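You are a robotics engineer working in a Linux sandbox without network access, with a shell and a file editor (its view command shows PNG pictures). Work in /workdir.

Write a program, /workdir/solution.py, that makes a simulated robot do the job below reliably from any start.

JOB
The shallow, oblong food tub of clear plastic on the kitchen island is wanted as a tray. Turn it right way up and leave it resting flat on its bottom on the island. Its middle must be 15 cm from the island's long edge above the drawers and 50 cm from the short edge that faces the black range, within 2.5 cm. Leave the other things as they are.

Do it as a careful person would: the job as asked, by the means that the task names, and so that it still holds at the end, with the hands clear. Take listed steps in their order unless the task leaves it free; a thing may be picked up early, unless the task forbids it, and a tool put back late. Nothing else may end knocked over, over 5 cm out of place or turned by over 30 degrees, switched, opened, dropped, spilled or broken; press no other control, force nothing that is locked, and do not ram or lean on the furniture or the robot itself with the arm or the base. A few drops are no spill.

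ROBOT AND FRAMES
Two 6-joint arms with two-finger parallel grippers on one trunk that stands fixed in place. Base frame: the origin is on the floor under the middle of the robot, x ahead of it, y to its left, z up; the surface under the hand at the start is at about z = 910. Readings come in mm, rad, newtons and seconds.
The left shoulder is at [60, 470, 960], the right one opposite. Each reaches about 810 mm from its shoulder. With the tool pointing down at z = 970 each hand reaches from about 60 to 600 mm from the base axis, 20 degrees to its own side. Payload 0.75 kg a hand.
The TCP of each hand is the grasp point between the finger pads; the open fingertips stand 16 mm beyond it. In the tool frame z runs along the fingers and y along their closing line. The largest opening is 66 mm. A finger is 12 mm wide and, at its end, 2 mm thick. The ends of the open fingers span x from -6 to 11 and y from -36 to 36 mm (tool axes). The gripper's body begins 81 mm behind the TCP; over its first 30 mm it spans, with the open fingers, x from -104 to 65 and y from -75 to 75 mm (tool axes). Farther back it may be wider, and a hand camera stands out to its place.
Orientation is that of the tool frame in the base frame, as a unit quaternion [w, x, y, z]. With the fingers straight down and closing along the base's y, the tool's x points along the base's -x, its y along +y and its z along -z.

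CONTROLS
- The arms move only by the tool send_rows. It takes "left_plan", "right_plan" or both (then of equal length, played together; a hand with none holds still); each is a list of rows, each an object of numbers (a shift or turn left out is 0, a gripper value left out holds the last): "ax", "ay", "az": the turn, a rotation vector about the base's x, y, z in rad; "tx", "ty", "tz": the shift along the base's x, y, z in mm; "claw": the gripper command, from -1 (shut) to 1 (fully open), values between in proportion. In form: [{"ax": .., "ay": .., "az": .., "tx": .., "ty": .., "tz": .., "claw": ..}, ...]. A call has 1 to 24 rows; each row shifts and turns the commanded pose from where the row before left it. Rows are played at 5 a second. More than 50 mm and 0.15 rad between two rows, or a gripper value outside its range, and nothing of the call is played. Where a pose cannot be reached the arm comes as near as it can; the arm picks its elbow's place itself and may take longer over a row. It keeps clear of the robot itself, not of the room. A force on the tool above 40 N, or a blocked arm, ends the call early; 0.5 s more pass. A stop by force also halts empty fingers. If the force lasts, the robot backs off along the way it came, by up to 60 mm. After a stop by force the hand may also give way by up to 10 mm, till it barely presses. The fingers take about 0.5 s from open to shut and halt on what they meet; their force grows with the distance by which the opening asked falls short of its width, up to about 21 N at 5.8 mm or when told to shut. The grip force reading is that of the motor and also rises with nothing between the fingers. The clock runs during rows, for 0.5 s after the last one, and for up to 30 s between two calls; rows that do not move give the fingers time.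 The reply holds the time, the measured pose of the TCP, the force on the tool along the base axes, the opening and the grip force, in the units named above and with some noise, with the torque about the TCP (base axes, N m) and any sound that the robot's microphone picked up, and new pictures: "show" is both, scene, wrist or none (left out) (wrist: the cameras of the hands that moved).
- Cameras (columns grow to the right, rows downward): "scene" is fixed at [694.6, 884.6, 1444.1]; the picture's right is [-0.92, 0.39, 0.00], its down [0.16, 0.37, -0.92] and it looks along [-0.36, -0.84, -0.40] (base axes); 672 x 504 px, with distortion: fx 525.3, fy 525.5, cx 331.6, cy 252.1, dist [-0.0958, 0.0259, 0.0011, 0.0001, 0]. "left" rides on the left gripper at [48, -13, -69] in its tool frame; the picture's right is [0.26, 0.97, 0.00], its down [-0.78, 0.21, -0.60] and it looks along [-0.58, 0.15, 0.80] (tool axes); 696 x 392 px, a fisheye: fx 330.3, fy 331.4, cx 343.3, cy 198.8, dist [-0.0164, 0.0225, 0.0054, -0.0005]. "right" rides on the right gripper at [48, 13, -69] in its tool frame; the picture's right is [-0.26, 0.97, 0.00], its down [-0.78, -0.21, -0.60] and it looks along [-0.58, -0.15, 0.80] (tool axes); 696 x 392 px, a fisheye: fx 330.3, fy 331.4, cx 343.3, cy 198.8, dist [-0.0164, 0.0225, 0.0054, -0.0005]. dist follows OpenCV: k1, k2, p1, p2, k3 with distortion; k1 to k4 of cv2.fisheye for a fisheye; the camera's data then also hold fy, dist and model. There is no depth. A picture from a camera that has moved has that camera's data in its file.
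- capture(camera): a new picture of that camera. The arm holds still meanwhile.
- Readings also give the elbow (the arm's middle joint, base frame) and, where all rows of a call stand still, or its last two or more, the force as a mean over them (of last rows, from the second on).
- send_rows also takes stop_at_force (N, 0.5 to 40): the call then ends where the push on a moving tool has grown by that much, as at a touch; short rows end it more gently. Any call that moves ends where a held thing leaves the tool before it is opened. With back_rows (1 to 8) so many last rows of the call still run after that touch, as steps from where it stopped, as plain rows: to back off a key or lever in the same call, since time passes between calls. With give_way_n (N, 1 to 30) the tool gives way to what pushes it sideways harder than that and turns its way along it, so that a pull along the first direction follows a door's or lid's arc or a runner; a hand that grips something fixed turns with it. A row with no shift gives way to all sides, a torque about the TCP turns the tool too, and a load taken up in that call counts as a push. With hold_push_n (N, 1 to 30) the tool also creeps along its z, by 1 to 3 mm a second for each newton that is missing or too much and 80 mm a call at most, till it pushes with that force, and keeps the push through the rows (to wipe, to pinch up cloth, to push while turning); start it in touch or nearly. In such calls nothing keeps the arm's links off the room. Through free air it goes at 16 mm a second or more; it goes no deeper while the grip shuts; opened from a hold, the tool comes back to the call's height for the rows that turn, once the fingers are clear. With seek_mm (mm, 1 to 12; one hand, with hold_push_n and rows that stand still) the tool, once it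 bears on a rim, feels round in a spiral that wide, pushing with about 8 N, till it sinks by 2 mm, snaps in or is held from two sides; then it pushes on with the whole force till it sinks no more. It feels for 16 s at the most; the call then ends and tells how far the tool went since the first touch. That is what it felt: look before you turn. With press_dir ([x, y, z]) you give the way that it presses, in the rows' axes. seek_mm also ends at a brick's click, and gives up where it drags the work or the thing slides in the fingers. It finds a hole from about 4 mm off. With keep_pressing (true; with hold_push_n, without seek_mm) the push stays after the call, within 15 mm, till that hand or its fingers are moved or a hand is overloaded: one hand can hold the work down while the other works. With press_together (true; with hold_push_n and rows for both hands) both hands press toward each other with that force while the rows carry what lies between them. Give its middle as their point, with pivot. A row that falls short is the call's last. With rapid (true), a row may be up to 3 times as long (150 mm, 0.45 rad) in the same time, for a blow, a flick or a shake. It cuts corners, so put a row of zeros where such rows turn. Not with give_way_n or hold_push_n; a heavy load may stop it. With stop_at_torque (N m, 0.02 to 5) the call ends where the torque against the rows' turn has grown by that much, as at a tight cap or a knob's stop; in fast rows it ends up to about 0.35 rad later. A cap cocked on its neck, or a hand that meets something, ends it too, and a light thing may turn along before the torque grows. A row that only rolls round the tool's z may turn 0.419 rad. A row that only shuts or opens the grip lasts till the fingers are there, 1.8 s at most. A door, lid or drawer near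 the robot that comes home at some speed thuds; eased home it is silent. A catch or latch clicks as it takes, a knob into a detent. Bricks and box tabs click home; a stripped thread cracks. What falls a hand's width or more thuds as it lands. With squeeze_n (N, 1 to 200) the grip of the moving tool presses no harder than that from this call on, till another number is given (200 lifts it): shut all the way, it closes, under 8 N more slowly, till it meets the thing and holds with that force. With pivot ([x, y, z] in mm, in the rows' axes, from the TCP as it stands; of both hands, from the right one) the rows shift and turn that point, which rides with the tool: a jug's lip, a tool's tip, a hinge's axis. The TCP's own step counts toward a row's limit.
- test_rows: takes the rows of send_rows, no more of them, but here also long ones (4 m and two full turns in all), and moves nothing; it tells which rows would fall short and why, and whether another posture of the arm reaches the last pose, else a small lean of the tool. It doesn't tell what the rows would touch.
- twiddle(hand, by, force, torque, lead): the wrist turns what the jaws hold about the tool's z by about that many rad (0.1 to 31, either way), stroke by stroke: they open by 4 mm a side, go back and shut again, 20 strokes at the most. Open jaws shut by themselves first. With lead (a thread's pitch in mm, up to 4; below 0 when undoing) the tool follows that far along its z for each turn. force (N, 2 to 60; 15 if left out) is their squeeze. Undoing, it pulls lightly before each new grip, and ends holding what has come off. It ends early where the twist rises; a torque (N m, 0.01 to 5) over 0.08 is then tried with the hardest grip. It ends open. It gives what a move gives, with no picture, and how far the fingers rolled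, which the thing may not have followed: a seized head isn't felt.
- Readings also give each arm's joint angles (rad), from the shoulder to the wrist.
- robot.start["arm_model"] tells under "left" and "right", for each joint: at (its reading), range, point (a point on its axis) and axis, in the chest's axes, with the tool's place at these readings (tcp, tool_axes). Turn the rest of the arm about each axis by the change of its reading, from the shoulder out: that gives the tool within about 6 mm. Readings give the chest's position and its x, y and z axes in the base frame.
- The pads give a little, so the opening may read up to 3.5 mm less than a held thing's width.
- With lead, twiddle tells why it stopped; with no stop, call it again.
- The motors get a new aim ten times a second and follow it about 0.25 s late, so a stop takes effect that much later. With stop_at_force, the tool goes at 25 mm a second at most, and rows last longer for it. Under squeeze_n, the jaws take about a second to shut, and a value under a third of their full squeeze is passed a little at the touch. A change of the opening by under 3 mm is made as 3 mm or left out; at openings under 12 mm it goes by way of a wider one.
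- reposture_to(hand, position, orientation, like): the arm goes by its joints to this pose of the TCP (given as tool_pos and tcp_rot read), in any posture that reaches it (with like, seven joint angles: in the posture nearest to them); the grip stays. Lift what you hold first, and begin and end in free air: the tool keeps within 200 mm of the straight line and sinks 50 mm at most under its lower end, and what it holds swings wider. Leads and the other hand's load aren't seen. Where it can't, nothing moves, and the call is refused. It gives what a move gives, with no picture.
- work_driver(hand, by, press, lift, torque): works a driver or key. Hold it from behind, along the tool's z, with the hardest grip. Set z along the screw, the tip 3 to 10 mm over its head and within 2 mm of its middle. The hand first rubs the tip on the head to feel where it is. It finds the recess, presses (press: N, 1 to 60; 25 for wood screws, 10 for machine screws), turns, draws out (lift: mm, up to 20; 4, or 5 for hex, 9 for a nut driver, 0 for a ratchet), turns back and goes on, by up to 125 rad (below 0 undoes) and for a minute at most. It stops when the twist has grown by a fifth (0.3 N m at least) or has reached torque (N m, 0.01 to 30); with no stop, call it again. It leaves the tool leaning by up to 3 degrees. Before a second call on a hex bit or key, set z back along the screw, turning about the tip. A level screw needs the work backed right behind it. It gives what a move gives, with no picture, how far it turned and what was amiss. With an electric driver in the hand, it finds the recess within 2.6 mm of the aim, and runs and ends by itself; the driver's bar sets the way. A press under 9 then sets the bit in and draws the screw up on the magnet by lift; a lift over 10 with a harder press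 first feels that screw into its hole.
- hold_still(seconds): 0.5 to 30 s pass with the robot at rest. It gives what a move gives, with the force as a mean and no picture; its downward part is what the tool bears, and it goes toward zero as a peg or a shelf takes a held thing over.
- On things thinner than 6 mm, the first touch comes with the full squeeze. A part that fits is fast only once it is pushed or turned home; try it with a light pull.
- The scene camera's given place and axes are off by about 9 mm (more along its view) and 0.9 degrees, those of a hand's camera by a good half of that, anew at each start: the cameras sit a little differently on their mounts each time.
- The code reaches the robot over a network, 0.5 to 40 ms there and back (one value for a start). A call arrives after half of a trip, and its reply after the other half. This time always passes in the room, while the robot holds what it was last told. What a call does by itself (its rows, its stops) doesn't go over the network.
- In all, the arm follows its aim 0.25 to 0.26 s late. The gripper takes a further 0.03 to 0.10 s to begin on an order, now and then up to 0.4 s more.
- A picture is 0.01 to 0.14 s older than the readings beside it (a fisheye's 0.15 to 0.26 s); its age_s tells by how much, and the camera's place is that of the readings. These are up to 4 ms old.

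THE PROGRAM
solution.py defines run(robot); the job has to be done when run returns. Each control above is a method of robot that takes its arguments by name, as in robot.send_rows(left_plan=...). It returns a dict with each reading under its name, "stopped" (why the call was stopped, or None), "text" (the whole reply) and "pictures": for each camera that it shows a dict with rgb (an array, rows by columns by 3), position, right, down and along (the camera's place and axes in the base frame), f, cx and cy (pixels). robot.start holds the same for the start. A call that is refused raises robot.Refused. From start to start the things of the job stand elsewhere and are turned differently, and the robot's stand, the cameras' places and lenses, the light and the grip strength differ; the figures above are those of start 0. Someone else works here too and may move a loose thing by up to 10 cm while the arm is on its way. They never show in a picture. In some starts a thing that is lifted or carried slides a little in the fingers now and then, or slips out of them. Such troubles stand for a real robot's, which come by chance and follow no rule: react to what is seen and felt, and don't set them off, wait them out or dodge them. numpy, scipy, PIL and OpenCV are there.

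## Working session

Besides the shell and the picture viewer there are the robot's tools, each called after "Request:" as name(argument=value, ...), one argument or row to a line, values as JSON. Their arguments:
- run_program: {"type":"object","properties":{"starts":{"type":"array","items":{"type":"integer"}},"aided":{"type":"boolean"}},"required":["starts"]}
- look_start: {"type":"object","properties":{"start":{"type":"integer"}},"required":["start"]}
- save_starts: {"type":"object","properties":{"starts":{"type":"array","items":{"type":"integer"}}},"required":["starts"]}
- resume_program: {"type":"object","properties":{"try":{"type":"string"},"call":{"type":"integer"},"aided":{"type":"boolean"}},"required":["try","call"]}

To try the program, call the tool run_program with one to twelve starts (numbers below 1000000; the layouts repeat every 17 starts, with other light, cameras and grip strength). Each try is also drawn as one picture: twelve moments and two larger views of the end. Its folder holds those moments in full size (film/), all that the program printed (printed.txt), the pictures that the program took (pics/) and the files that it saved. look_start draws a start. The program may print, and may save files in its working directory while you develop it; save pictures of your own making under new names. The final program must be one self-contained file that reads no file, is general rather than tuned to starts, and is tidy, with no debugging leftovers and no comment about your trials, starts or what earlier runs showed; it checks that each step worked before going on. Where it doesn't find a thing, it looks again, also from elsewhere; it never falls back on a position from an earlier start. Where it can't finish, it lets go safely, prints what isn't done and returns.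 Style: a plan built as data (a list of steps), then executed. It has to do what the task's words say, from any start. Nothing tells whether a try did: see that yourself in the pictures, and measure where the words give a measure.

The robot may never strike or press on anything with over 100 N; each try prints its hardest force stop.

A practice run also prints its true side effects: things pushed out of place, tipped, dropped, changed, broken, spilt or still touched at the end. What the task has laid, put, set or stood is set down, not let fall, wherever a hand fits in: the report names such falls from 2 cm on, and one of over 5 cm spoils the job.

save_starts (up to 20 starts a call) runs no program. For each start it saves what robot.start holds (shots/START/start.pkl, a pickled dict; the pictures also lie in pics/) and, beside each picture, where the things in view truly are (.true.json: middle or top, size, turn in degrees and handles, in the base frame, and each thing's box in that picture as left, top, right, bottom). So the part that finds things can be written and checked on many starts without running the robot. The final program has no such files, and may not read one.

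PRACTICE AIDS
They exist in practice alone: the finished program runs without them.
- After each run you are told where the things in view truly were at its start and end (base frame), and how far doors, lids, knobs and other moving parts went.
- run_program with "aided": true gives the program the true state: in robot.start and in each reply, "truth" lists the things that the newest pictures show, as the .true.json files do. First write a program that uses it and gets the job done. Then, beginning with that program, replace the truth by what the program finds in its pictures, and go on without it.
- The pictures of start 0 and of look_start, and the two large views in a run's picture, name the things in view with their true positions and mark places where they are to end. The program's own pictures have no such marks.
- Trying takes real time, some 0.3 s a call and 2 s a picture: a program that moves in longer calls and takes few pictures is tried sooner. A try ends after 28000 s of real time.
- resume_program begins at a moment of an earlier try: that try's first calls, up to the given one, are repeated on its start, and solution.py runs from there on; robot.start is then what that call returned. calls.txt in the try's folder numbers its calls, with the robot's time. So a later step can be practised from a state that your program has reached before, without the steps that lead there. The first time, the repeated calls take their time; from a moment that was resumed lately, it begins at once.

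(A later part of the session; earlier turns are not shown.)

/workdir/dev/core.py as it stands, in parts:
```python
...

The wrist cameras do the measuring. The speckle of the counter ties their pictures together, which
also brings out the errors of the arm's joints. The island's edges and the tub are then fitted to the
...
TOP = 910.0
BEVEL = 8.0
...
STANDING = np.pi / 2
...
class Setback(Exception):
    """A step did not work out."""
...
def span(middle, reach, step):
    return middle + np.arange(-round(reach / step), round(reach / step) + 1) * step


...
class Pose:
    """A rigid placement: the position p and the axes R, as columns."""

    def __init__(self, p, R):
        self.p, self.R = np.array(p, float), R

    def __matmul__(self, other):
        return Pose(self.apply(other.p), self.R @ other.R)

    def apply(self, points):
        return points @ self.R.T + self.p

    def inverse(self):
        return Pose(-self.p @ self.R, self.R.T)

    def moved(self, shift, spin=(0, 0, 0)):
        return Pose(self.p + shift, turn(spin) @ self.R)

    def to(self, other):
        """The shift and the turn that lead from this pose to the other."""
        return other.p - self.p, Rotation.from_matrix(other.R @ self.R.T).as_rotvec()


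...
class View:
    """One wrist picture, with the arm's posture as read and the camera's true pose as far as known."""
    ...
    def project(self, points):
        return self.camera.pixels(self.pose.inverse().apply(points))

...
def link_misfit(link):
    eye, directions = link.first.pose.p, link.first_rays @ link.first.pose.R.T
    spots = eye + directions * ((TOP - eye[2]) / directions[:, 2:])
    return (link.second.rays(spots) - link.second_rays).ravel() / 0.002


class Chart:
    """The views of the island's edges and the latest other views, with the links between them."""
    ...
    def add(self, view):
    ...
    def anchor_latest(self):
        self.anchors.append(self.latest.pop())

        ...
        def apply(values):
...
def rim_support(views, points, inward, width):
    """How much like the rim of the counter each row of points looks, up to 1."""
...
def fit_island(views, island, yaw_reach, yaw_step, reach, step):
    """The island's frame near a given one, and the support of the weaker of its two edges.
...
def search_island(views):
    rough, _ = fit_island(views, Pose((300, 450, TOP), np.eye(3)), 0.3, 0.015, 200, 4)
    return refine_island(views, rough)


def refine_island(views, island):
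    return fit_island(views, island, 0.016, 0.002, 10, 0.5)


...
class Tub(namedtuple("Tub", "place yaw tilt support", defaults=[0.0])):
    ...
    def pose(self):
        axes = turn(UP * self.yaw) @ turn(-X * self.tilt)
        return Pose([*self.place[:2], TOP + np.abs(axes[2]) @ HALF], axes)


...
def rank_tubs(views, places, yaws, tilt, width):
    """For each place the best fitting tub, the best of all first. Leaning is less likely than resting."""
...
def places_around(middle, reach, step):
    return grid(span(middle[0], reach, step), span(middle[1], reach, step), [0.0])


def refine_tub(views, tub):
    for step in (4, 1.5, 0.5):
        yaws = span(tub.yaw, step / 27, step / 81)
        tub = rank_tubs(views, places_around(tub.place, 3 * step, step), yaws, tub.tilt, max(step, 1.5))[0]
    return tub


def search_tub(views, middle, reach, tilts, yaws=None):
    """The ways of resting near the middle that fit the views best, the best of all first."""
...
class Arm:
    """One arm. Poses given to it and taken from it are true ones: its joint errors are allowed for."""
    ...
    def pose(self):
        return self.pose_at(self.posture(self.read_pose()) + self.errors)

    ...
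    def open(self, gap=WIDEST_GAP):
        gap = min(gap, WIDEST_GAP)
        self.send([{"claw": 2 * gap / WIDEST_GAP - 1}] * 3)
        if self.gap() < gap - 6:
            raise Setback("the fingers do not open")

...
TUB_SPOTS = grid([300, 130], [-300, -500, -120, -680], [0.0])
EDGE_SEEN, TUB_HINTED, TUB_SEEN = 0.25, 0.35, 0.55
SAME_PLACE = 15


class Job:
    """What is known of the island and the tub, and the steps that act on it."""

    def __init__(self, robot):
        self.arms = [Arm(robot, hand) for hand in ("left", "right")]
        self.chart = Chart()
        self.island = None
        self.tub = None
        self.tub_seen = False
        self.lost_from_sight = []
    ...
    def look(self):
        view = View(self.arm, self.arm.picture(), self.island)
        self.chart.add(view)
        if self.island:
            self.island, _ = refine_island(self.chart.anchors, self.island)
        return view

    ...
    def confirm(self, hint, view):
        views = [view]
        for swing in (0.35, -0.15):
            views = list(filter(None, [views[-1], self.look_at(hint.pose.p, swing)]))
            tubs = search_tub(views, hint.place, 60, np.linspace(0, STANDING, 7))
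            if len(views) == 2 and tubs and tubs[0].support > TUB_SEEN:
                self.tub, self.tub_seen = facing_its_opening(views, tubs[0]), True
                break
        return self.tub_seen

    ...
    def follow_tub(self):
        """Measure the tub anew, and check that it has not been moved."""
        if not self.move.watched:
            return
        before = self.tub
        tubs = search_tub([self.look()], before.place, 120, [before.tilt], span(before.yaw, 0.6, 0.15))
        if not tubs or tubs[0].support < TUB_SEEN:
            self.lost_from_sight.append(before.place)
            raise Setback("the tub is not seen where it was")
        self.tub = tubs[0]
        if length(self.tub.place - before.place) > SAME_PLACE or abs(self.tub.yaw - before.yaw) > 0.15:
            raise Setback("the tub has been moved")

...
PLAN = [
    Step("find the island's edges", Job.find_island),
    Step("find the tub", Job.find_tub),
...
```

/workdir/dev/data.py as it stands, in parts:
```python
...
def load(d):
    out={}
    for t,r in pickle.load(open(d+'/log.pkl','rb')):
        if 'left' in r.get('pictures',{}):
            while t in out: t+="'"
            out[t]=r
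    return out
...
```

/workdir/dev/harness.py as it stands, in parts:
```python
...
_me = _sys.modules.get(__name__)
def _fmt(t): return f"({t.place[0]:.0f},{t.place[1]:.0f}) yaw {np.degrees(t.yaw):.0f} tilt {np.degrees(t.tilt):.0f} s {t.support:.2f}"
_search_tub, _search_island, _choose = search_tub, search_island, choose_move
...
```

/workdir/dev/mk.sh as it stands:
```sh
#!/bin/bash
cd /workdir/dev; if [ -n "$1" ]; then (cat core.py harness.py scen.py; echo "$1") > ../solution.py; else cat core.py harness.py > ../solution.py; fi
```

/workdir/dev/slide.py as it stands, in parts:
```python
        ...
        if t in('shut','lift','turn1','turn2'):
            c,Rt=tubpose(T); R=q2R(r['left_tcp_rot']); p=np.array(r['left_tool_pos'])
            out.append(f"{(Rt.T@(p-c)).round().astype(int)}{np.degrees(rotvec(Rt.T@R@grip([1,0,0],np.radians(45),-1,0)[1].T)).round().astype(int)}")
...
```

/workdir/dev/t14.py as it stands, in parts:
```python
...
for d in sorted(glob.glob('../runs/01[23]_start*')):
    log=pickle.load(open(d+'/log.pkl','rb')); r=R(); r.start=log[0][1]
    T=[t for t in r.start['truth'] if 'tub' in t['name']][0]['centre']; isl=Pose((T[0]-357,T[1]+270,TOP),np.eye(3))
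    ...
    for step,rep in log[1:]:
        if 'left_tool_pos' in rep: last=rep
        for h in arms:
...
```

View /workdir/dev/m2013.png

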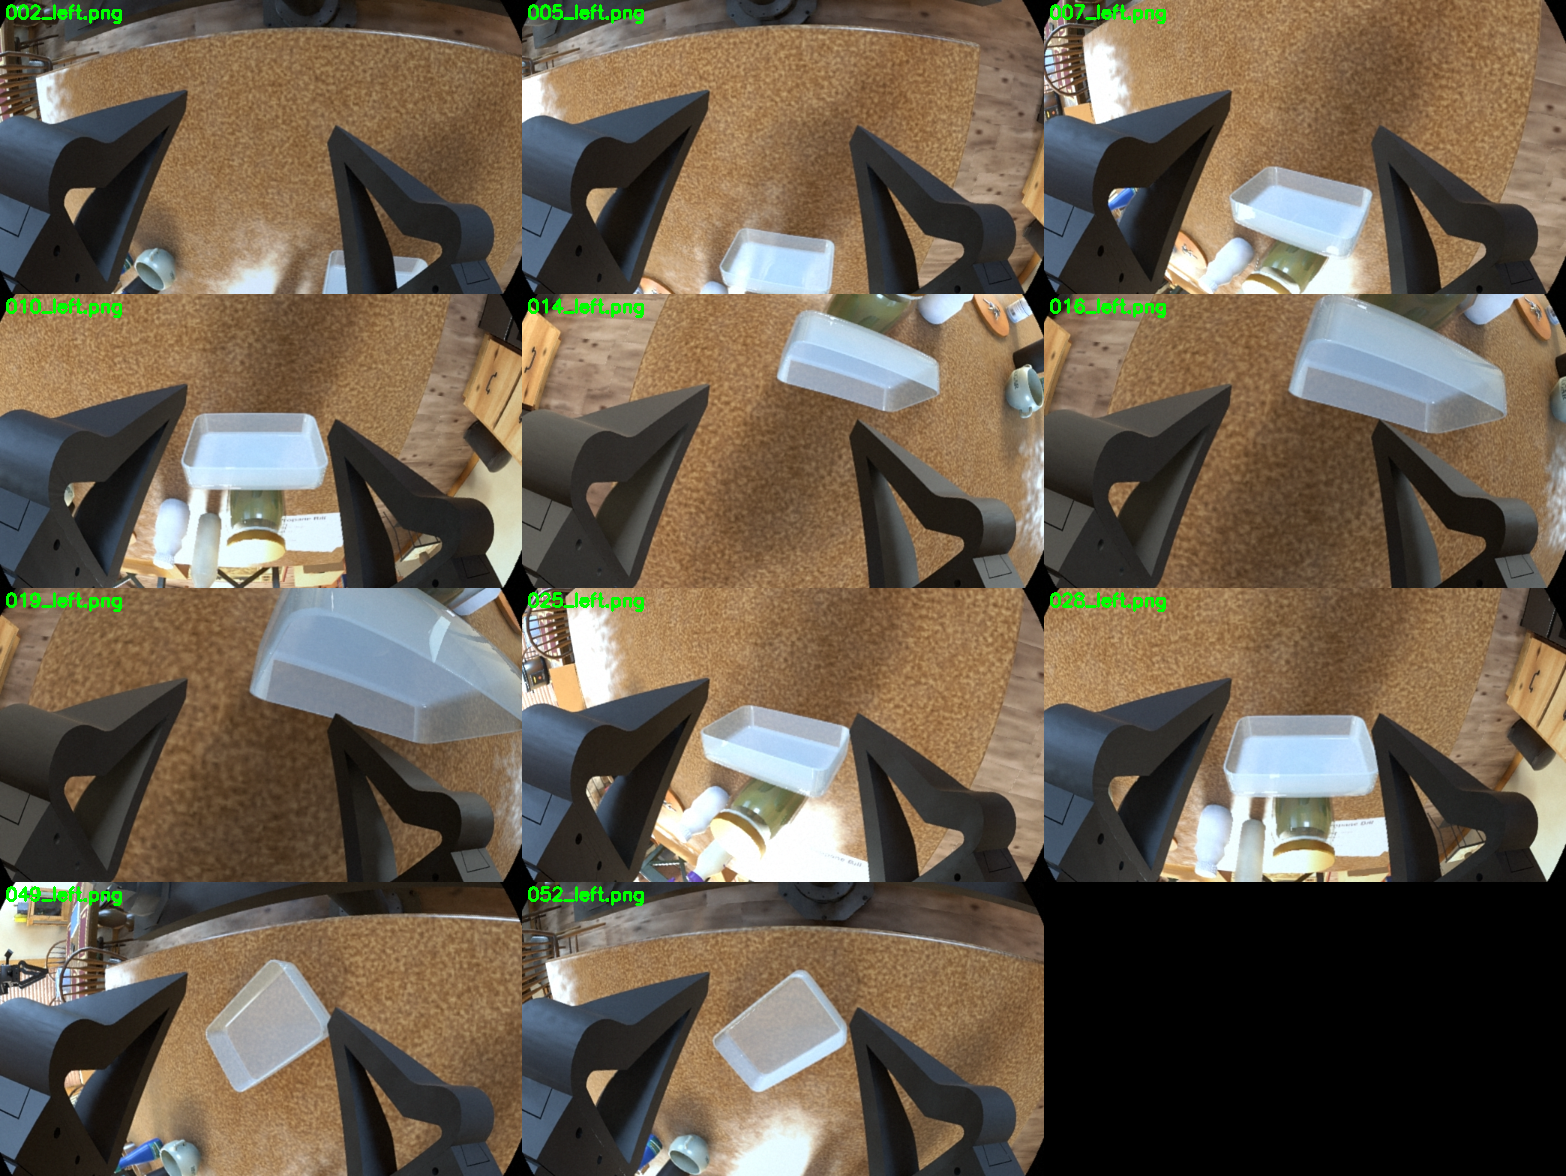

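View /workdir/dev/m31337.png

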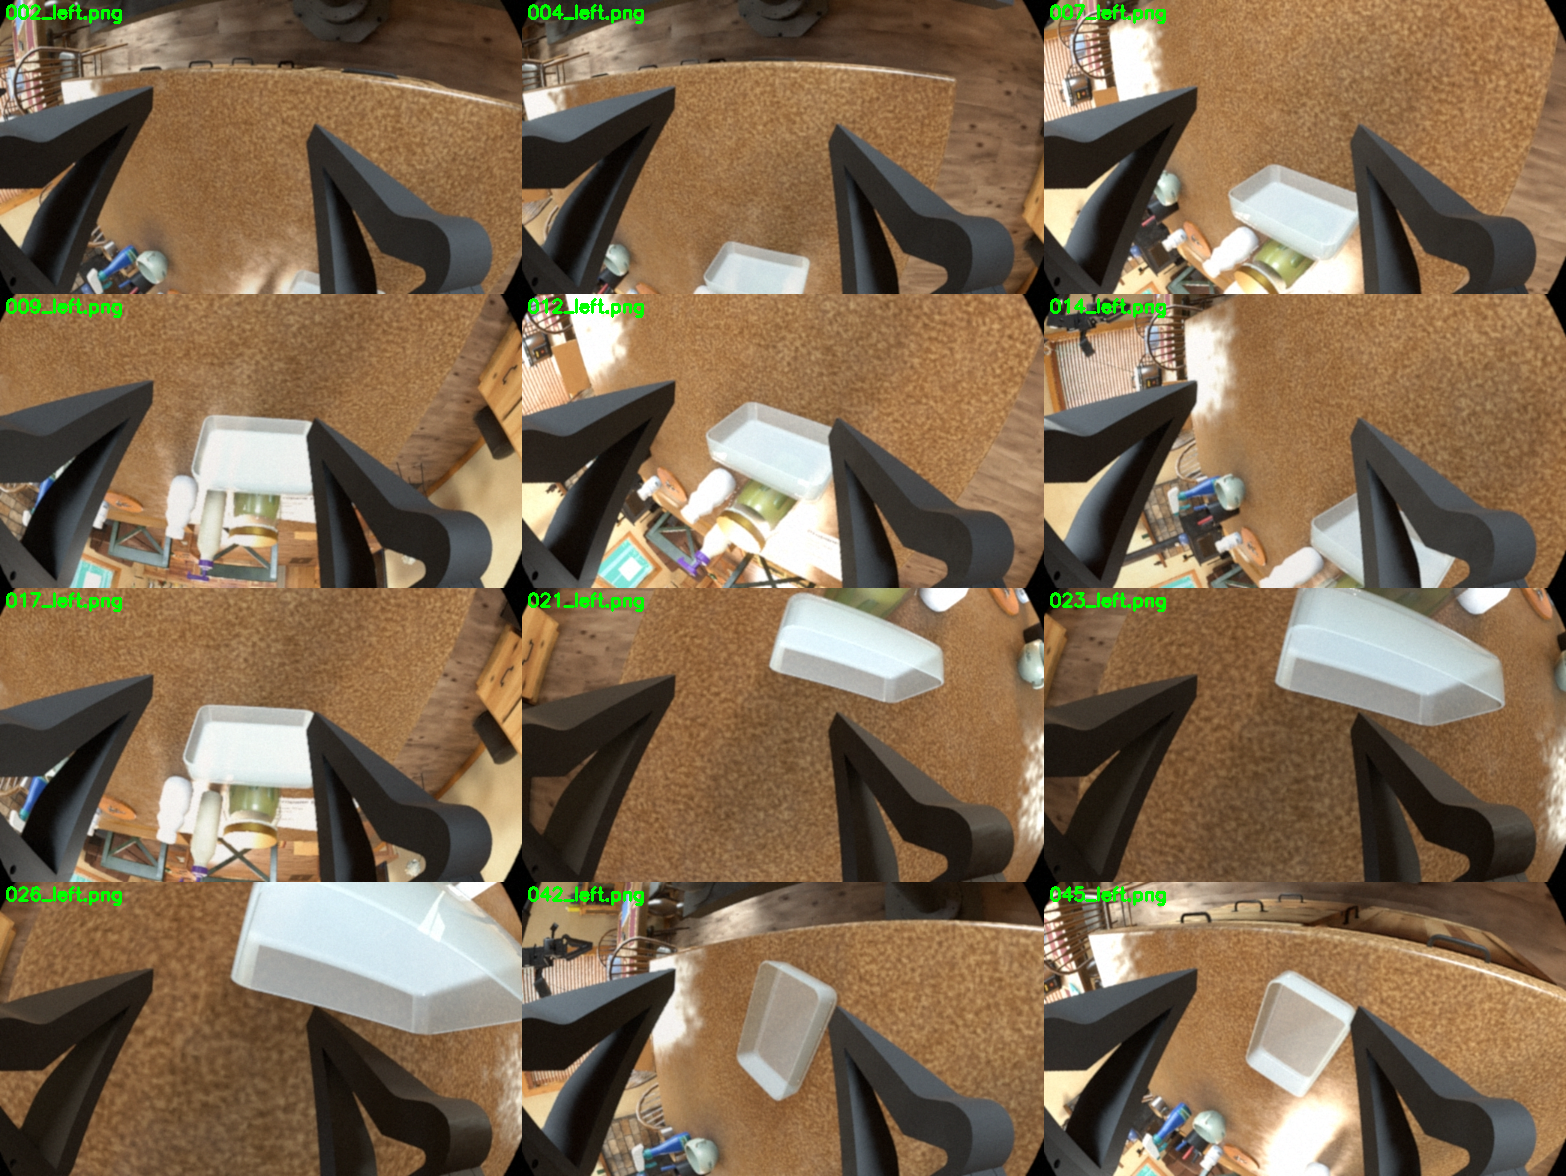

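```bash
cd /workdir/dev; cp core.py final_v1.py; ./mk.sh
```

```text
(no output)
```

Request:
run_program(
  starts=[2013,31337,4001,4018,4035,4006,4023,4040,4010,4027,4012,4029],
  aided=true,
)

```text
start 2013: the program ran to its end; ended at 60 s after 30 calls; force stops 0; side effects: none; picture: runs/018_start2013/film.png
truly, at the start (base frame, mm): clear food tub middle [617.0, 250.0, 965.0], turned 89.0 degrees; island far edge top [395.0, -90.0, 910.0], turned 90.0 degrees
truly, at the end (base frame, mm): clear food tub middle [409.0, 17.0, 930.0], turned 129.0 degrees; island far edge top [395.0, -90.0, 910.0], turned 90.0 degrees
truly, parts that move: shampoo pump bottle pump slides from 0 (shut) to 13 (open) mm: -0 at the start, -0 to -0 on the way, -0 at the end
Done: the tub rests flat on its bottom, 4 mm from its place.

start 31337: the program ran to its end; ended at 75 s after 36 calls; force stops 0; side effects: none; picture: runs/018_start31337/film.png
truly, at the start (base frame, mm): clear food tub middle [667.0, 200.0, 965.0], turned 89.0 degrees; island far edge top [445.0, -140.0, 910.0], turned 90.0 degrees
truly, at the end (base frame, mm): clear food tub middle [460.0, -31.0, 930.0], turned 159.0 degrees; island far edge top [445.0, -140.0, 910.0], turned 90.0 degrees
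truly, parts that move: island right cabinet drawer slides from 0 (shut) to 490 (open) mm: 0 at the start, 0 to 0 on the way, 0 at the end; shampoo pump bottle pump slides from 0 (shut) to 13 (open) mm: -0 at the start, -0 to -0 on the way, -0 at the end
Done: the tub rests flat on its bottom, 1 mm from its place.

start 4001: the program ran to its end; ended at 63 s after 30 calls; force stops 0; side effects: none; picture: runs/018_start4001/film.png
truly, at the start (base frame, mm): clear food tub middle [667.0, 200.0, 965.0], turned 89.0 degrees; island far edge top [445.0, -140.0, 910.0], turned 90.0 degrees
truly, at the end (base frame, mm): clear food tub middle [459.0, -33.0, 930.0], turned 158.0 degrees; island far edge top [445.0, -140.0, 910.0], turned 90.0 degrees
truly, parts that move: island right cabinet drawer slides from 0 (shut) to 490 (open) mm: 0 at the start, 0 to 0 on the way, 0 at the end; shampoo pump bottle pump slides from 0 (shut) to 13 (open) mm: -0 at the start, -0 to -0 on the way, -0 at the end
Done: the tub rests flat on its bottom, 2 mm from its place.

start 4018: the program ran to its end; ended at 63 s after 30 calls; force stops 0; side effects: none; picture: runs/018_start4018/film.png
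truly, at the start (base frame, mm): clear food tub middle [667.0, 200.0, 965.0], turned 89.0 degrees; island far edge top [445.0, -140.0, 910.0], turned 90.0 degrees
truly, at the end (base frame, mm): clear food tub middle [459.0, -33.0, 930.0], turned 159.0 degrees; island far edge top [445.0, -140.0, 910.0], turned 90.0 degrees
truly, parts that move: island right cabinet drawer slides from 0 (shut) to 490 (open) mm: 0 at the start, 0 to 0 on the way, 0 at the end; shampoo pump bottle pump slides from 0 (shut) to 13 (open) mm: -0 at the start, -0 to -0 on the way, -0 at the end
Done: the tub rests flat on its bottom, 3 mm from its place.

start 4035: the program ran to its end; ended at 63 s after 30 calls; force stops 0; side effects: none; picture: runs/018_start4035/film.png
truly, at the start (base frame, mm): clear food tub middle [667.0, 200.0, 965.0], turned 89.0 degrees; island far edge top [445.0, -140.0, 910.0], turned 90.0 degrees
truly, at the end (base frame, mm): clear food tub middle [458.0, -34.0, 930.0], turned 159.0 degrees; island far edge top [445.0, -140.0, 910.0], turned 90.0 degrees
truly, parts that move: island right cabinet drawer slides from 0 (shut) to 490 (open) mm: 0 at the start, 0 to 0 on the way, 0 at the end; shampoo pump bottle pump slides from 0 (shut) to 13 (open) mm: -0 at the start, -0 to -0 on the way, -0 at the end
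Done: the tub rests flat on its bottom, 4 mm from its place.

start 4006: the program ran to its end; ended at 61 s after 30 calls; force stops 0; side effects: none; picture: runs/018_start4006/film.png
truly, at the start (base frame, mm): clear food tub middle [617.0, 200.0, 965.0], turned 89.0 degrees; island far edge top [395.0, -140.0, 910.0], turned 90.0 degrees; sugar bowl middle [654.0, -300.0, 944.0], turned 165.0 degrees; spray bottle middle [729.0, -466.0, 1015.0], turned -170.0 degrees
truly, at the end (base frame, mm): clear food tub middle [410.0, -31.0, 930.0], turned 139.0 degrees; island far edge top [395.0, -140.0, 910.0], turned 90.0 degrees; sugar bowl middle [654.0, -300.0, 944.0], turned 165.0 degrees; spray bottle middle [729.0, -466.0, 1015.0], turned -170.0 degrees
truly, parts that move: island right cabinet drawer slides from 0 (shut) to 490 (open) mm: 0 at the start, 0 to 0 on the way, 0 at the end; shampoo pump bottle pump slides from 0 (shut) to 13 (open) mm: -0 at the start, -0 to -0 on the way, -0 at the end
Done: the tub rests flat on its bottom, 3 mm from its place.

start 4023: the program ran to its end; ended at 62 s after 30 calls; force stops 0; side effects: none; picture: runs/018_start4023/film.png
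truly, at the start (base frame, mm): clear food tub middle [617.0, 200.0, 965.0], turned 89.0 degrees; island far edge top [395.0, -140.0, 910.0], turned 90.0 degrees; sugar bowl middle [654.0, -300.0, 944.0], turned 165.0 degrees; spray bottle middle [729.0, -466.0, 1015.0], turned -170.0 degrees
truly, at the end (base frame, mm): clear food tub middle [410.0, -35.0, 930.0], turned 139.0 degrees; island far edge top [395.0, -140.0, 910.0], turned 90.0 degrees; sugar bowl middle [654.0, -300.0, 944.0], turned 165.0 degrees; spray bottle middle [729.0, -466.0, 1015.0], turned -170.0 degrees
truly, parts that move: island right cabinet drawer slides from 0 (shut) to 490 (open) mm: 0 at the start, 0 to 0 on the way, 0 at the end; shampoo pump bottle pump slides from 0 (shut) to 13 (open) mm: -0 at the start, -0 to -0 on the way, -0 at the end
Done: the tub rests flat on its bottom, 4 mm from its place.

start 4040: the program ran to its end; ended at 61 s after 30 calls; force stops 0; side effects: none; picture: runs/018_start4040/film.png
truly, at the start (base frame, mm): clear food tub middle [617.0, 200.0, 965.0], turned 89.0 degrees; island far edge top [395.0, -140.0, 910.0], turned 90.0 degrees; sugar bowl middle [654.0, -300.0, 944.0], turned 165.0 degrees; spray bottle middle [729.0, -466.0, 1015.0], turned -170.0 degrees
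truly, at the end (base frame, mm): clear food tub middle [409.0, -33.0, 930.0], turned 139.0 degrees; island far edge top [395.0, -140.0, 910.0], turned 90.0 degrees; sugar bowl middle [654.0, -300.0, 944.0], turned 165.0 degrees; spray bottle middle [729.0, -466.0, 1015.0], turned -170.0 degrees
truly, parts that move: island right cabinet drawer slides from 0 (shut) to 490 (open) mm: 0 at the start, 0 to 0 on the way, 0 at the end; shampoo pump bottle pump slides from 0 (shut) to 13 (open) mm: -0 at the start, -0 to -0 on the way, -0 at the end
Done: the tub rests flat on its bottom, 3 mm from its place.

start 4010: the program ran to its end; ended at 62 s after 30 calls; force stops 0; side effects: none; picture: runs/018_start4010/film.png
truly, at the start (base frame, mm): clear food tub middle [617.0, 150.0, 965.0], turned 89.0 degrees; island far edge top [395.0, -190.0, 910.0], turned 90.0 degrees
truly, at the end (base frame, mm): clear food tub middle [407.0, -82.0, 930.0], turned 149.0 degrees; island far edge top [395.0, -190.0, 910.0], turned 90.0 degrees
truly, parts that move: island right cabinet drawer slides from 0 (shut) to 490 (open) mm: 0 at the start, 0 to 0 on the way, 0 at the end; shampoo pump bottle pump slides from 0 (shut) to 13 (open) mm: -0 at the start, -0 to -0 on the way, -0 at the end
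Done: the tub rests flat on its bottom, 5 mm from its place.

start 4027: the program ran to its end; ended at 61 s after 30 calls; force stops 0; side effects: none; picture: runs/018_start4027/film.png
truly, at the start (base frame, mm): clear food tub middle [617.0, 150.0, 965.0], turned 89.0 degrees; island far edge top [395.0, -190.0, 910.0], turned 90.0 degrees
truly, at the end (base frame, mm): clear food tub middle [408.0, -82.0, 930.0], turned 148.0 degrees; island far edge top [395.0, -190.0, 910.0], turned 90.0 degrees
truly, parts that move: island right cabinet drawer slides from 0 (shut) to 490 (open) mm: 0 at the start, 0 to 0 on the way, 0 at the end; shampoo pump bottle pump slides from 0 (shut) to 13 (open) mm: -0 at the start, -0 to -0 on the way, -0 at the end
Done: the tub rests flat on its bottom, 4 mm from its place.

start 4012: the program ran to its end; ended at 62 s after 30 calls; force stops 0; side effects: none; picture: runs/018_start4012/film.png
truly, at the start (base frame, mm): clear food tub middle [617.0, 200.0, 965.0], turned 89.0 degrees; island far edge top [395.0, -140.0, 910.0], turned 90.0 degrees; sugar bowl middle [656.0, -300.0, 944.0], turned 165.0 degrees
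truly, at the end (base frame, mm): clear food tub middle [407.0, -32.0, 930.0], turned 139.0 degrees; island far edge top [395.0, -140.0, 910.0], turned 90.0 degrees; sugar bowl middle [656.0, -300.0, 944.0], turned 165.0 degrees
truly, parts that move: island right cabinet drawer slides from 0 (shut) to 490 (open) mm: 0 at the start, 0 to 0 on the way, 0 at the end; shampoo pump bottle pump slides from 0 (shut) to 13 (open) mm: -0 at the start, -0 to -0 on the way, -0 at the end
Done: the tub rests flat on its bottom, 4 mm from its place.

start 4029: the program ran to its end; ended at 62 s after 30 calls; force stops 0; side effects: none; picture: runs/018_start4029/film.png
truly, at the start (base frame, mm): clear food tub middle [617.0, 200.0, 965.0], turned 89.0 degrees; island far edge top [395.0, -140.0, 910.0], turned 90.0 degrees; sugar bowl middle [656.0, -300.0, 944.0], turned 165.0 degrees
truly, at the end (base frame, mm): clear food tub middle [408.0, -34.0, 930.0], turned 139.0 degrees; island far edge top [395.0, -140.0, 910.0], turned 90.0 degrees; sugar bowl middle [656.0, -300.0, 944.0], turned 165.0 degrees
truly, parts that move: shampoo pump bottle pump slides from 0 (shut) to 13 (open) mm: -0 at the start, -0 to -0 on the way, -0 at the end
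Done: the tub rests flat on its bottom, 5 mm from its place.
```

```bash
cd /workdir; cp dev/core.py solution.py; cd runs; for d in 018_start*; do echo -n "$d: "; grep -E "^   (search|island)" $d/out.txt | sed -E 's/.*island.* s ([0-9.]+)/I\1/; s/.*n=([0-9]) r=([0-9]+).*: [^|]* s ([-0-9.]+) \| [^|]* s ([-0-9.]+) .*/\1:\3(\4)/' | tr '\n' ' '; echo; done; grep -E "^   (search|view)" 018_start31337/out.txt | cut -c1-200 | head -16; grep -hE "^   search n=2" 01[0-58]_start*/out.txt | grep -E ": \([^|]*tilt 90 s 0.[5-9]" | sed -E 's/.*open //' | sort -n | uniq -c
```

```text
018_start2013: I0.44 1:0.75(0.46) 2:0.77(0.44) 1:0.86(0.35) 1:0.83(0.31) 1:0.71(0.28) 1:0.86(0.40) 2:0.86(0.46) 
018_start31337: I0.30 1:0.60(0.35) 2:0.54(0.34) 2:0.55(0.36) 1:0.46(0.34) 2:0.59(0.35) 1:0.87(0.38) 1:0.85(0.21) 1:0.74(0.33) 1:0.83(0.30) 2:0.79(0.35) 
018_start4001: I0.43 1:0.54(0.40) 2:0.64(0.42) 1:0.83(0.38) 1:0.78(0.30) 1:0.68(0.28) 1:0.81(0.41) 2:0.77(0.34) 
018_start4006: I0.52 1:0.78(0.48) 2:0.78(0.40) 1:0.85(0.34) 1:0.82(0.27) 1:0.77(0.33) 1:0.89(0.50) 2:0.89(0.47) 
018_start4010: I0.58 1:0.58(0.36) 2:0.63(0.37) 1:0.81(0.38) 1:0.77(0.30) 1:0.70(0.24) 1:0.82(0.35) 2:0.80(0.37) 
018_start4012: I0.42 1:0.72(0.41) 2:0.75(0.42) 1:0.83(0.35) 1:0.81(0.31) 1:0.67(0.37) 1:0.81(0.34) 2:0.80(0.31) 
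018_start4018: I0.37 1:0.56(0.35) 2:0.62(0.39) 1:0.83(0.35) 1:0.77(0.27) 1:0.71(0.35) 1:0.80(0.32) 2:0.73(0.35) 
018_start4023: I0.44 1:0.80(0.50) 2:0.77(0.48) 1:0.89(0.34) 1:0.85(0.28) 1:0.72(0.35) 1:0.88(0.37) 2:0.88(0.35) 
018_start4027: I0.60 1:0.67(0.37) 2:0.71(0.40) 1:0.87(0.37) 1:0.81(0.24) 1:0.75(0.26) 1:0.88(0.40) 2:0.86(0.41) 
018_start4029: I0.44 1:0.76(0.49) 2:0.77(0.41) 1:0.86(0.35) 1:0.82(0.31) 1:0.69(0.38) 1:0.87(0.42) 2:0.87(0.51) 
018_start4035: I0.40 1:0.59(0.40) 2:0.67(0.42) 1:0.86(0.35) 1:0.83(0.30) 1:0.68(0.31) 1:0.88(0.36) 2:0.85(0.36) 
018_start4040: I0.47 1:0.69(0.42) 2:0.70(0.37) 1:0.82(0.37) 1:0.78(0.29) 1:0.63(0.34) 1:0.85(0.36) 2:0.83(0.44) 
   view 0.0s links [] rms 0.00 [0. 0. 0. 0. 0. 0.] pale -0.54
   view 0.4s links [75] rms 0.21 [-0.  -0.2  0.   0.6 -0.2  0.5] pale -0.52
   view 0.3s links [51, 105] rms 0.26 [-0.  -0.1 -0.1  0.3 -0.3  0.8] pale -0.59
   search n=1 r=220 1.2s: (667,202) yaw 90 tilt 90 s 0.60 | (704,191) yaw 90 tilt 0 s 0.35 | (723,122) yaw 161 tilt 90 s 0.30 
   view 0.4s links [41, 83, 105] rms 0.27 [-0.  -0.1 -0.3  0.3 -0.3  0.6] pale -0.59
   search n=2 r=60 1.4s: (669,201) yaw 90 tilt 90 s 0.54 | (704,195) yaw 89 tilt 0 s 0.34 | (698,199) yaw 90 tilt 15 s 0.33 open 0.05
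   view 0.6s links [37, 85, 110] rms 0.25 [ 0.  -0.1 -0.3  0.3 -0.3  0.7] pale -0.59
   search n=2 r=60 1.5s: (668,201) yaw 90 tilt 90 s 0.55 | (669,237) yaw 89 tilt 90 s 0.36 | (704,196) yaw 89 tilt 0 s 0.36 open 0.05
   view 0.6s links [68, 69, 37] rms 0.23 [-0.  -0.1 -0.3  0.4 -0.2  0.7] pale -0.61
   search n=1 r=220 1.0s: (667,204) yaw 89 tilt 90 s 0.46 | (717,119) yaw 158 tilt 90 s 0.34 | (752,143) yaw 55 tilt 0 s 0.31 
   view 0.7s links [46, 74, 33] rms 0.24 [-0.  -0.1 -0.3  0.3 -0.2  0.6] pale -0.59
   search n=2 r=60 1.6s: (668,202) yaw 89 tilt 90 s 0.59 | (685,206) yaw 89 tilt 30 s 0.35 | (671,203) yaw 268 tilt 75 s 0.28 open 0.04
   view 0.8s links [23, 64, 59] rms 0.26 [-0.  -0.1 -0.3  0.4 -0.2  0.6] pale -0.60
   search n=1 r=120 0.2s: (669,203) yaw 89 tilt 90 s 0.87 | (671,247) yaw 88 tilt 90 s 0.38 | (669,169) yaw 90 tilt 90 s 0.34 
   view 0.7s links [34, 68] rms 0.35 [-0.  -0.1 -0.2  0.4 -0.3  0.7] pale -0.59
   search n=1 r=120 0.1s: (669,203) yaw 89 tilt 90 s 0.85 | (685,81) yaw 111 tilt 90 s 0.21 | (674,148) yaw 101 tilt 90 s 0.14 
      1 -0.02
      3 -0.01
      4 0.00
      2 0.01
      1 0.02
     14 0.04
     20 0.05
     26 0.06
      9 0.07
      6 0.08
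      4 0.09
      1 0.10
      4 0.11
```

```bash
cd /workdir/dev; cat > t15.py <<'E'
from core import *
import pickle,glob,sys
from multiprocessing import Pool
np.set_printoptions(suppress=True,linewidth=200,precision=2)
class R: pass
def one(d):
    cv2.setNumThreads(1)
    log=pickle.load(open(d+'/log.pkl','rb')); r=R(); r.start=log[0][1]
    T=[t for t in r.start['truth'] if 'tub' in t['name']][0]['centre']
    arm=Arm(r,'left'); ch=Chart(); last=r.start
    for step,rep in log[1:]:
        if not step.startswith('find the island'): break
        if 'left_tool_pos' in rep: last=rep
        if 'left' in rep.get('pictures',{}):
            arm.reading=last; ch.add(View(arm,rep['pictures']['left']['rgb'],None)); ch.anchor_latest()
    rough,s0=fit_island(ch.anchors, Pose((300, 450, TOP), np.eye(3)), 0.3, 0.015, 200, 4)
    isl,s=refine_island(ch.anchors,rough)
    out=[]
    for step,width in ((4,7),(0.5,3)):
        corner=isl.apply(BEVEL*X); off=span(0,200,step)[:,None]; x,y,_=isl.R.T
        long = rim_support(ch.anchors, corner + off[:, None] * x - np.linspace(30, 750, 60)[:, None] * y, x, width)
        short = rim_support(ch.anchors, corner + off[:, None] * y + np.linspace(20, 420, 40)[:, None] * x, -y, width)
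        far=np.abs(off[:,0])>22
        out+=[long[~far].max(),long[far].max(),short[~far].max(),short[far].max()]
    return d[8:].ljust(15),round(s,2),np.array(out),(isl.p-[T[0]-357,T[1]+270,TOP])[:2].round()
ds={d.split('_')[1]:d for d in sorted(glob.glob('../runs/01[0-58]_start*'))}
with Pool(4) as p:
    for o in p.map(one,list(ds.values())): print(*o)
E
OMP_NUM_THREADS=1 python3 t15.py
```

```text
015_start0      0.45 [0.84 0.11 0.48 0.08 0.8  0.11 0.47 0.11] [ 6. -4.]
015_start1      0.43 [0.77 0.09 0.46 0.1  0.72 0.11 0.44 0.08] [ 7. -5.]
015_start13     0.5 [0.76 0.09 0.57 0.09 0.68 0.09 0.53 0.07] [ 1. -2.]
015_start2      0.45 [0.79 0.11 0.47 0.07 0.79 0.1  0.45 0.08] [-9. -3.]
015_start3      0.42 [0.8  0.12 0.47 0.09 0.75 0.15 0.44 0.08] [ 1. -9.]
014_start4      0.44 [0.8  0.18 0.47 0.09 0.76 0.17 0.45 0.08] [13. -1.]
015_start5      0.49 [0.76 0.09 0.53 0.04 0.69 0.13 0.5  0.06] [ -3. -11.]
015_start6      0.36 [0.78 0.08 0.4  0.11 0.75 0.06 0.4  0.12] [ 5. -3.]
015_start7      0.45 [0.84 0.07 0.52 0.14 0.8  0.06 0.47 0.09] [2. 4.]
013_start9      0.45 [0.81 0.1  0.49 0.14 0.77 0.11 0.44 0.11] [-3. -5.]
012_start14     0.45 [0.85 0.15 0.49 0.11 0.8  0.16 0.45 0.08] [ 9. -4.]
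014_start15     0.5 [0.78 0.1  0.52 0.07 0.73 0.07 0.52 0.07] [6. 1.]
015_start8      0.45 [0.8  0.17 0.49 0.06 0.75 0.17 0.46 0.06] [15. -7.]
015_start16     0.49 [0.79 0.17 0.53 0.11 0.75 0.23 0.52 0.09] [-2. -8.]
018_start2013   0.44 [0.83 0.07 0.5  0.11 0.81 0.08 0.46 0.1 ] [1. 1.]
018_start31337  0.3 [0.72 0.1  0.37 0.07 0.65 0.08 0.32 0.06] [5. 3.]
018_start4001   0.43 [0.81 0.09 0.45 0.15 0.75 0.1  0.44 0.11] [ 4. -4.]
018_start4006   0.52 [0.86 0.09 0.54 0.1  0.81 0.06 0.53 0.08] [-4. -4.]
018_start4010   0.58 [0.83 0.09 0.63 0.11 0.78 0.1  0.61 0.09] [ 3. -1.]
018_start4012   0.42 [0.8  0.14 0.47 0.08 0.73 0.11 0.44 0.07] [ 3. -6.]
018_start4018   0.37 [0.72 0.09 0.39 0.11 0.68 0.16 0.37 0.08] [ 7. -4.]
018_start4023   0.44 [0.79 0.1  0.51 0.09 0.75 0.12 0.49 0.07] [-5. -1.]
018_start4027   0.6 [0.84 0.1  0.65 0.07 0.8  0.11 0.62 0.07] [ 4. -1.]
018_start4029   0.44 [0.83 0.16 0.48 0.09 0.79 0.11 0.46 0.07] [ 3. -7.]
018_start4035   0.4 [0.8  0.1  0.42 0.13 0.77 0.11 0.41 0.11] [ 3. -5.]
018_start4040   0.47 [0.8  0.1  0.5  0.1  0.75 0.08 0.48 0.09] [-3. -0.]
```

```bash
cd /workdir/dev; cat > t16.py <<'E'
from core import *
import pickle,glob,json,sys
np.set_printoptions(suppress=True,linewidth=200,precision=2)
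class R: pass
log=pickle.load(open('../runs/018_start2013/log.pkl','rb')); r=R(); r.start=log[0][1]
def campose(p):
    axes=np.column_stack([p["right"],p["down"],p["along"]]); return Pose(p["position"],Rotation.from_matrix(axes).as_matrix())
d='../runs/017_start2013/pics/'
r.start['pictures']['left']['rgb']=cv2.imread(d+'000_left.png')[...,::-1]
job=Job(r); arm=job.arm; told=arm.home.inverse()@campose(r.start['pictures']['left'])
print(json.load(open(d+'002_left.json')).keys())
def fmt(t): return f"({t.place[0]:.0f},{t.place[1]:.0f}) yaw {np.degrees(t.yaw):.0f} tilt {np.degrees(t.tilt):.0f} s {t.support:.2f}"
tub=None
for n in ('002','005','007','010','014','016','019'):
    tool=campose(json.load(open(d+n+'_left.json')))@told.inverse(); x,y,z,w=Rotation.from_matrix(tool.R).as_quat()
    arm.reading={'left_tool_pos':tool.p,'left_tcp_rot':[w,x,y,z]}; rgb=cv2.imread(d+n+'_left.png')[...,::-1]
    arm.picture=lambda:rgb; v=job.look()
    res=np.concatenate([link_misfit(l) for l in job.chart.links]) if job.chart.links else np.zeros(1)
    print(n,[len(l.first_rays) for l in job.chart.links if l.second is v],np.sqrt((res**2).mean()).round(2),np.degrees(arm.errors),v.counter_pale)
    if n<='005':
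        job.chart.anchor_latest()
        if n=='005': job.island,_=search_island(job.chart.anchors)
    else:
        tubs=search_tub([v],tub.place if tub else np.array([617,250,0.]),120,[STANDING],span(1.55,.6,.15)); print('   ',[fmt(t) for t in tubs])
        if tub: 
            print('    refine from before',fmt(refine_tub([v],tub)), 'centre px',v.project(tub.pose.p))
            print('    rough',[fmt(t) for t in rank_tubs([v],places_around(tub.place,120,10),span(tub.yaw,.6,.15),STANDING,9)[:4]])
        tub=tubs[0]
E
python3 t16.py
```

```text
dict_keys(['position', 'right', 'down', 'along', 'f', 'cx', 'cy', 'fy', 'dist', 'model', 'age_s'])
002 [] 0.0 [0. 0. 0. 0. 0. 0.] -0.46704412
005 [114] 0.11 [ 0.   -0.13  0.22  2.1  -0.23  0.69] -0.45895082
007 [61, 99] 0.18 [-0.   -0.15  0.08  2.33 -0.08  0.85] -0.50874716
    ['(618,260) yaw 90 tilt 90 s 0.75', '(618,295) yaw 90 tilt 90 s 0.46', '(617,210) yaw 89 tilt 90 s 0.27']
010 [35, 66, 82] 0.24 [-0.   -0.14  0.05  2.41 -0.03  0.85] -0.5081507
    ['(618,260) yaw 90 tilt 90 s 0.79', '(618,214) yaw 91 tilt 90 s 0.40', '(620,322) yaw 87 tilt 90 s 0.38']
    refine from before (618,260) yaw 90 tilt 90 s 0.79 centre px [339.28 204.72]
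    rough ['(618,260) yaw 90 tilt 90 s 0.88', '(618,270) yaw 90 tilt 90 s 0.85', '(628,260) yaw 90 tilt 90 s 0.83', '(618,250) yaw 99 tilt 90 s 0.83']
014 [46, 66, 52] 0.28 [-0.   -0.06  0.17  2.45 -0.14  0.94] -0.5077382
    ['(618,260) yaw 90 tilt 90 s 0.85', '(618,228) yaw 90 tilt 90 s 0.35', '(620,310) yaw 88 tilt 90 s 0.28']
    refine from before (618,260) yaw 90 tilt 90 s 0.85 centre px [446.86 101.24]
    rough ['(618,260) yaw 90 tilt 90 s 0.96', '(618,250) yaw 90 tilt 90 s 0.90', '(628,260) yaw 90 tilt 90 s 0.89', '(628,250) yaw 90 tilt 90 s 0.87']
016 [8, 40, 72] 0.38 [ 0.   -0.07  0.16  2.48 -0.19  1.01] -0.49963865
    ['(619,260) yaw 90 tilt 90 s 0.82', '(620,312) yaw 89 tilt 90 s 0.30', '(618,226) yaw 89 tilt 90 s 0.27']
    refine from before (619,260) yaw 90 tilt 90 s 0.82 centre px [471.65 116.54]
    rough ['(618,260) yaw 90 tilt 90 s 0.90', '(618,250) yaw 90 tilt 90 s 0.87', '(628,260) yaw 90 tilt 90 s 0.83', '(628,250) yaw 90 tilt 90 s 0.83']
019 [23, 38] 0.42 [ 0.   -0.11  0.1   2.44 -0.17  1.05] -0.49723905
    ['(620,260) yaw 90 tilt 90 s 0.69', '(622,192) yaw 101 tilt 90 s 0.29', '(653,312) yaw 42 tilt 90 s 0.20']
    refine from before (620,260) yaw 90 tilt 90 s 0.69 centre px [528.69 123.95]
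    rough ['(609,260) yaw 73 tilt 90 s 0.72', '(619,260) yaw 90 tilt 90 s 0.71', '(629,260) yaw 90 tilt 90 s 0.69', '(629,250) yaw 90 tilt 90 s 0.68']
```

```bash
cd /workdir/dev; python3 - <<'E'
s=open('core.py').read()
def rep(a,b):
    global s
    assert s.count(a)==1,(s.count(a),a)
    s=s.replace(a,b)
rep('''EDGE_SEEN, TUB_HINTED, TUB_SEEN = 0.25, 0.35, 0.55
SAME_PLACE = 15

''','''SAME_PLACE = 15

# The supports from which a fit counts.
EDGE_SEEN, TUB_HINTED, TUB_LIKELY, TUB_SEEN = 0.2, 0.33, 0.44, 0.55


def is_convincing(tubs):
    """Whether the best fit is good, or is likely and well ahead of the next."""
    best, second = [*(tub.support for tub in tubs), 0, 0][:2]
    return best > TUB_SEEN or best > max(TUB_LIKELY, second + 0.12)

''')
rep('''            if len(views) == 2 and tubs and tubs[0].support > TUB_SEEN:
''','''            if len(views) == 2 and is_convincing(tubs):
''')
rep('''        before = self.tub
        tubs = search_tub([self.look()], before.place, 120, [before.tilt], span(before.yaw, 0.6, 0.15))
        if not tubs or tubs[0].support < TUB_SEEN:
            self.lost_from_sight.append(before.place)
            raise Setback("the tub is not seen where it was")
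        self.tub = tubs[0]
''','''        views, before = [self.look()], self.tub
        tubs = search_tub(views, before.place, 120, [before.tilt], span(before.yaw, 0.6, 0.15))
        best = max([refine_tub(views, before), *tubs], key=lambda tub: tub.support)
        if best.support < TUB_SEEN:
            self.lost_from_sight.append(before.place)
            raise Setback("the tub is not seen where it was")
        self.tub = best
''')
open('core.py','w').write(s)
E
cat >> scen.py <<'E'
_scenario2 = scenario
def scenario(proxy):
    global search_island, is_convincing, EDGE_SEEN
    if "blind" not in KINDS: return _scenario2(proxy)
    pic = proxy.start["pictures"]["scene"]
    rng = np.random.default_rng(int(abs(pic["position"][0]) * 1000 + abs(pic["position"][2]) * 10) + SALT)
    n = [int(rng.choice([1, 3, 4])), int(rng.choice([2, 6, 12]))]; print("Setback-scenario refuse", n)
    inner, inner2 = search_island, is_convincing
    def search_island(views):
        out = inner(views); n[0] -= 1
        return out if n[0] < 0 else (out[0], 0)
    def is_convincing(tubs):
        n[1] -= 1
        return inner2(tubs) and n[1] < 0
E
./mk.sh 'SALT=0; KINDS=["blind"]'
```

```text
(no output)
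```

Request:
run_program(
  starts=[31337,2013,0,13,5,16],
  aided=true,
)

```text
start 31337: the program ran to its end; ended at 169 s after 72 calls; force stops 0; side effects: none; picture: runs/019_start31337/film.png
truly, at the start (base frame, mm): clear food tub middle [667.0, 200.0, 965.0], turned 89.0 degrees; island far edge top [445.0, -140.0, 910.0], turned 90.0 degrees
truly, at the end (base frame, mm): clear food tub middle [460.0, -33.0, 930.0], turned 158.0 degrees; island far edge top [445.0, -140.0, 910.0], turned 90.0 degrees
truly, parts that move: island right cabinet drawer slides from 0 (shut) to 490 (open) mm: 0 at the start, 0 to 0 on the way, 0 at the end; shampoo pump bottle pump slides from 0 (shut) to 13 (open) mm: -0 at the start, -0 to -0 on the way, -0 at the end; third spray bottle trigger turns from 0 (shut) to 20 (open) degrees: -0 at the start, -0 to -0 on the way, -0 at the end
Setback-scenario refuse [1, 12]
Done: the tub rests flat on its bottom, 2 mm from its place.

start 2013: the program ran to its end; ended at 130 s after 54 calls; force stops 0; side effects: none; picture: runs/019_start2013/film.png
truly, at the start (base frame, mm): clear food tub middle [617.0, 250.0, 965.0], turned 89.0 degrees; island far edge top [395.0, -90.0, 910.0], turned 90.0 degrees
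truly, at the end (base frame, mm): clear food tub middle [412.0, 18.0, 930.0], turned 129.0 degrees; island far edge top [395.0, -90.0, 910.0], turned 90.0 degrees
truly, parts that move: shampoo pump bottle pump slides from 0 (shut) to 13 (open) mm: -0 at the start, -0 to -0 on the way, -0 at the end; third spray bottle trigger turns from 0 (shut) to 20 (open) degrees: -0 at the start, -0 to -0 on the way, -0 at the end; island left cabinet top drawer slides from 0 (shut) to 490 (open) mm: 0 at the start, 0 to 0 on the way, 0 at the end
Setback-scenario refuse [3, 6]
Done: the tub rests flat on its bottom, 2 mm from its place.

start 0: the program ran to its end; ended at 117 s after 50 calls; force stops 0; side effects: none; picture: runs/019_start0/film.png
truly, at the start (base frame, mm): clear food tub middle [617.0, 200.0, 965.0], turned 89.0 degrees; island far edge top [395.0, -140.0, 910.0], turned 90.0 degrees; sugar bowl middle [656.0, -300.0, 944.0], turned 165.0 degrees
truly, at the end (base frame, mm): clear food tub middle [407.0, -34.0, 930.0], turned 138.0 degrees; island far edge top [395.0, -140.0, 910.0], turned 90.0 degrees; sugar bowl middle [656.0, -300.0, 944.0], turned 165.0 degrees
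truly, parts that move: island right cabinet drawer slides from 0 (shut) to 490 (open) mm: 0 at the start, 0 to 0 on the way, 0 at the end; shampoo pump bottle pump slides from 0 (shut) to 13 (open) mm: -0 at the start, -0 to -0 on the way, -0 at the end
Setback-scenario refuse [3, 6]
Done: the tub rests flat on its bottom, 7 mm from its place.

start 13: the program ran to its end; ended at 95 s after 42 calls; force stops 0; side effects: none; picture: runs/019_start13/film.png
truly, at the start (base frame, mm): clear food tub middle [667.0, 150.0, 965.0], turned 89.0 degrees; island far edge top [445.0, -190.0, 910.0], turned 90.0 degrees
truly, at the end (base frame, mm): clear food tub middle [458.0, -81.0, 930.0], turned 168.0 degrees; island far edge top [445.0, -190.0, 910.0], turned 90.0 degrees
truly, parts that move: island right cabinet drawer slides from 0 (shut) to 490 (open) mm: 0 at the start, 0 to 0 on the way, 0 at the end; shampoo pump bottle pump slides from 0 (shut) to 13 (open) mm: -0 at the start, -0 to -0 on the way, -0 at the end
Setback-scenario refuse [3, 2]
Done: the tub rests flat on its bottom, 5 mm from its place.

start 5: the program ran to its end; ended at 97 s after 42 calls; force stops 0; side effects: none; picture: runs/019_start5/film.png
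truly, at the start (base frame, mm): clear food tub middle [617.0, 150.0, 965.0], turned 89.0 degrees; island far edge top [395.0, -190.0, 910.0], turned 90.0 degrees
truly, at the end (base frame, mm): clear food tub middle [411.0, -81.0, 930.0], turned 149.0 degrees; island far edge top [395.0, -190.0, 910.0], turned 90.0 degrees
truly, parts that move: island right cabinet drawer slides from 0 (shut) to 490 (open) mm: 0 at the start, 0 to 0 on the way, 0 at the end; shampoo pump bottle pump slides from 0 (shut) to 13 (open) mm: -0 at the start, -0 to -0 on the way, -0 at the end
Setback-scenario refuse [3, 2]
Done: the tub rests flat on its bottom, 1 mm from its place.

start 16: the program ran to its end; ended at 89 s after 40 calls; force stops 0; side effects: none; picture: runs/019_start16/film.png
truly, at the start (base frame, mm): clear food tub middle [617.0, 200.0, 965.0], turned 89.0 degrees; island far edge top [395.0, -140.0, 910.0], turned 90.0 degrees; spray bottle middle [672.0, -466.0, 1015.0], turned -170.0 degrees; sugar bowl middle [597.0, -300.0, 944.0], turned 165.0 degrees; third spray bottle trigger middle [702.0, -461.0, 1076.0], turned to -0.0 degrees (shut 0.0, open 20.0); pen middle [684.0, -388.0, 984.0], turned 90.0 degrees
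truly, at the end (base frame, mm): clear food tub middle [407.0, -33.0, 930.0], turned 139.0 degrees; island far edge top [395.0, -140.0, 910.0], turned 90.0 degrees; spray bottle middle [672.0, -466.0, 1015.0], turned -170.0 degrees; sugar bowl middle [597.0, -300.0, 944.0], turned 165.0 degrees; third spray bottle trigger middle [702.0, -461.0, 1076.0], turned to -0.0 degrees (shut 0.0, open 20.0); pen middle [684.0, -388.0, 984.0], turned 90.0 degrees
truly, parts that move: third spray bottle trigger turns from 0 (shut) to 20 (open) degrees: -0 at the start, -0 to -0 on the way, -0 at the end; shampoo pump bottle pump slides from 0 (shut) to 13 (open) mm: -0 at the start, -0 to -0 on the way, -0 at the end
Setback-scenario refuse [3, 2]
Done: the tub rests flat on its bottom, 5 mm from its place.
```

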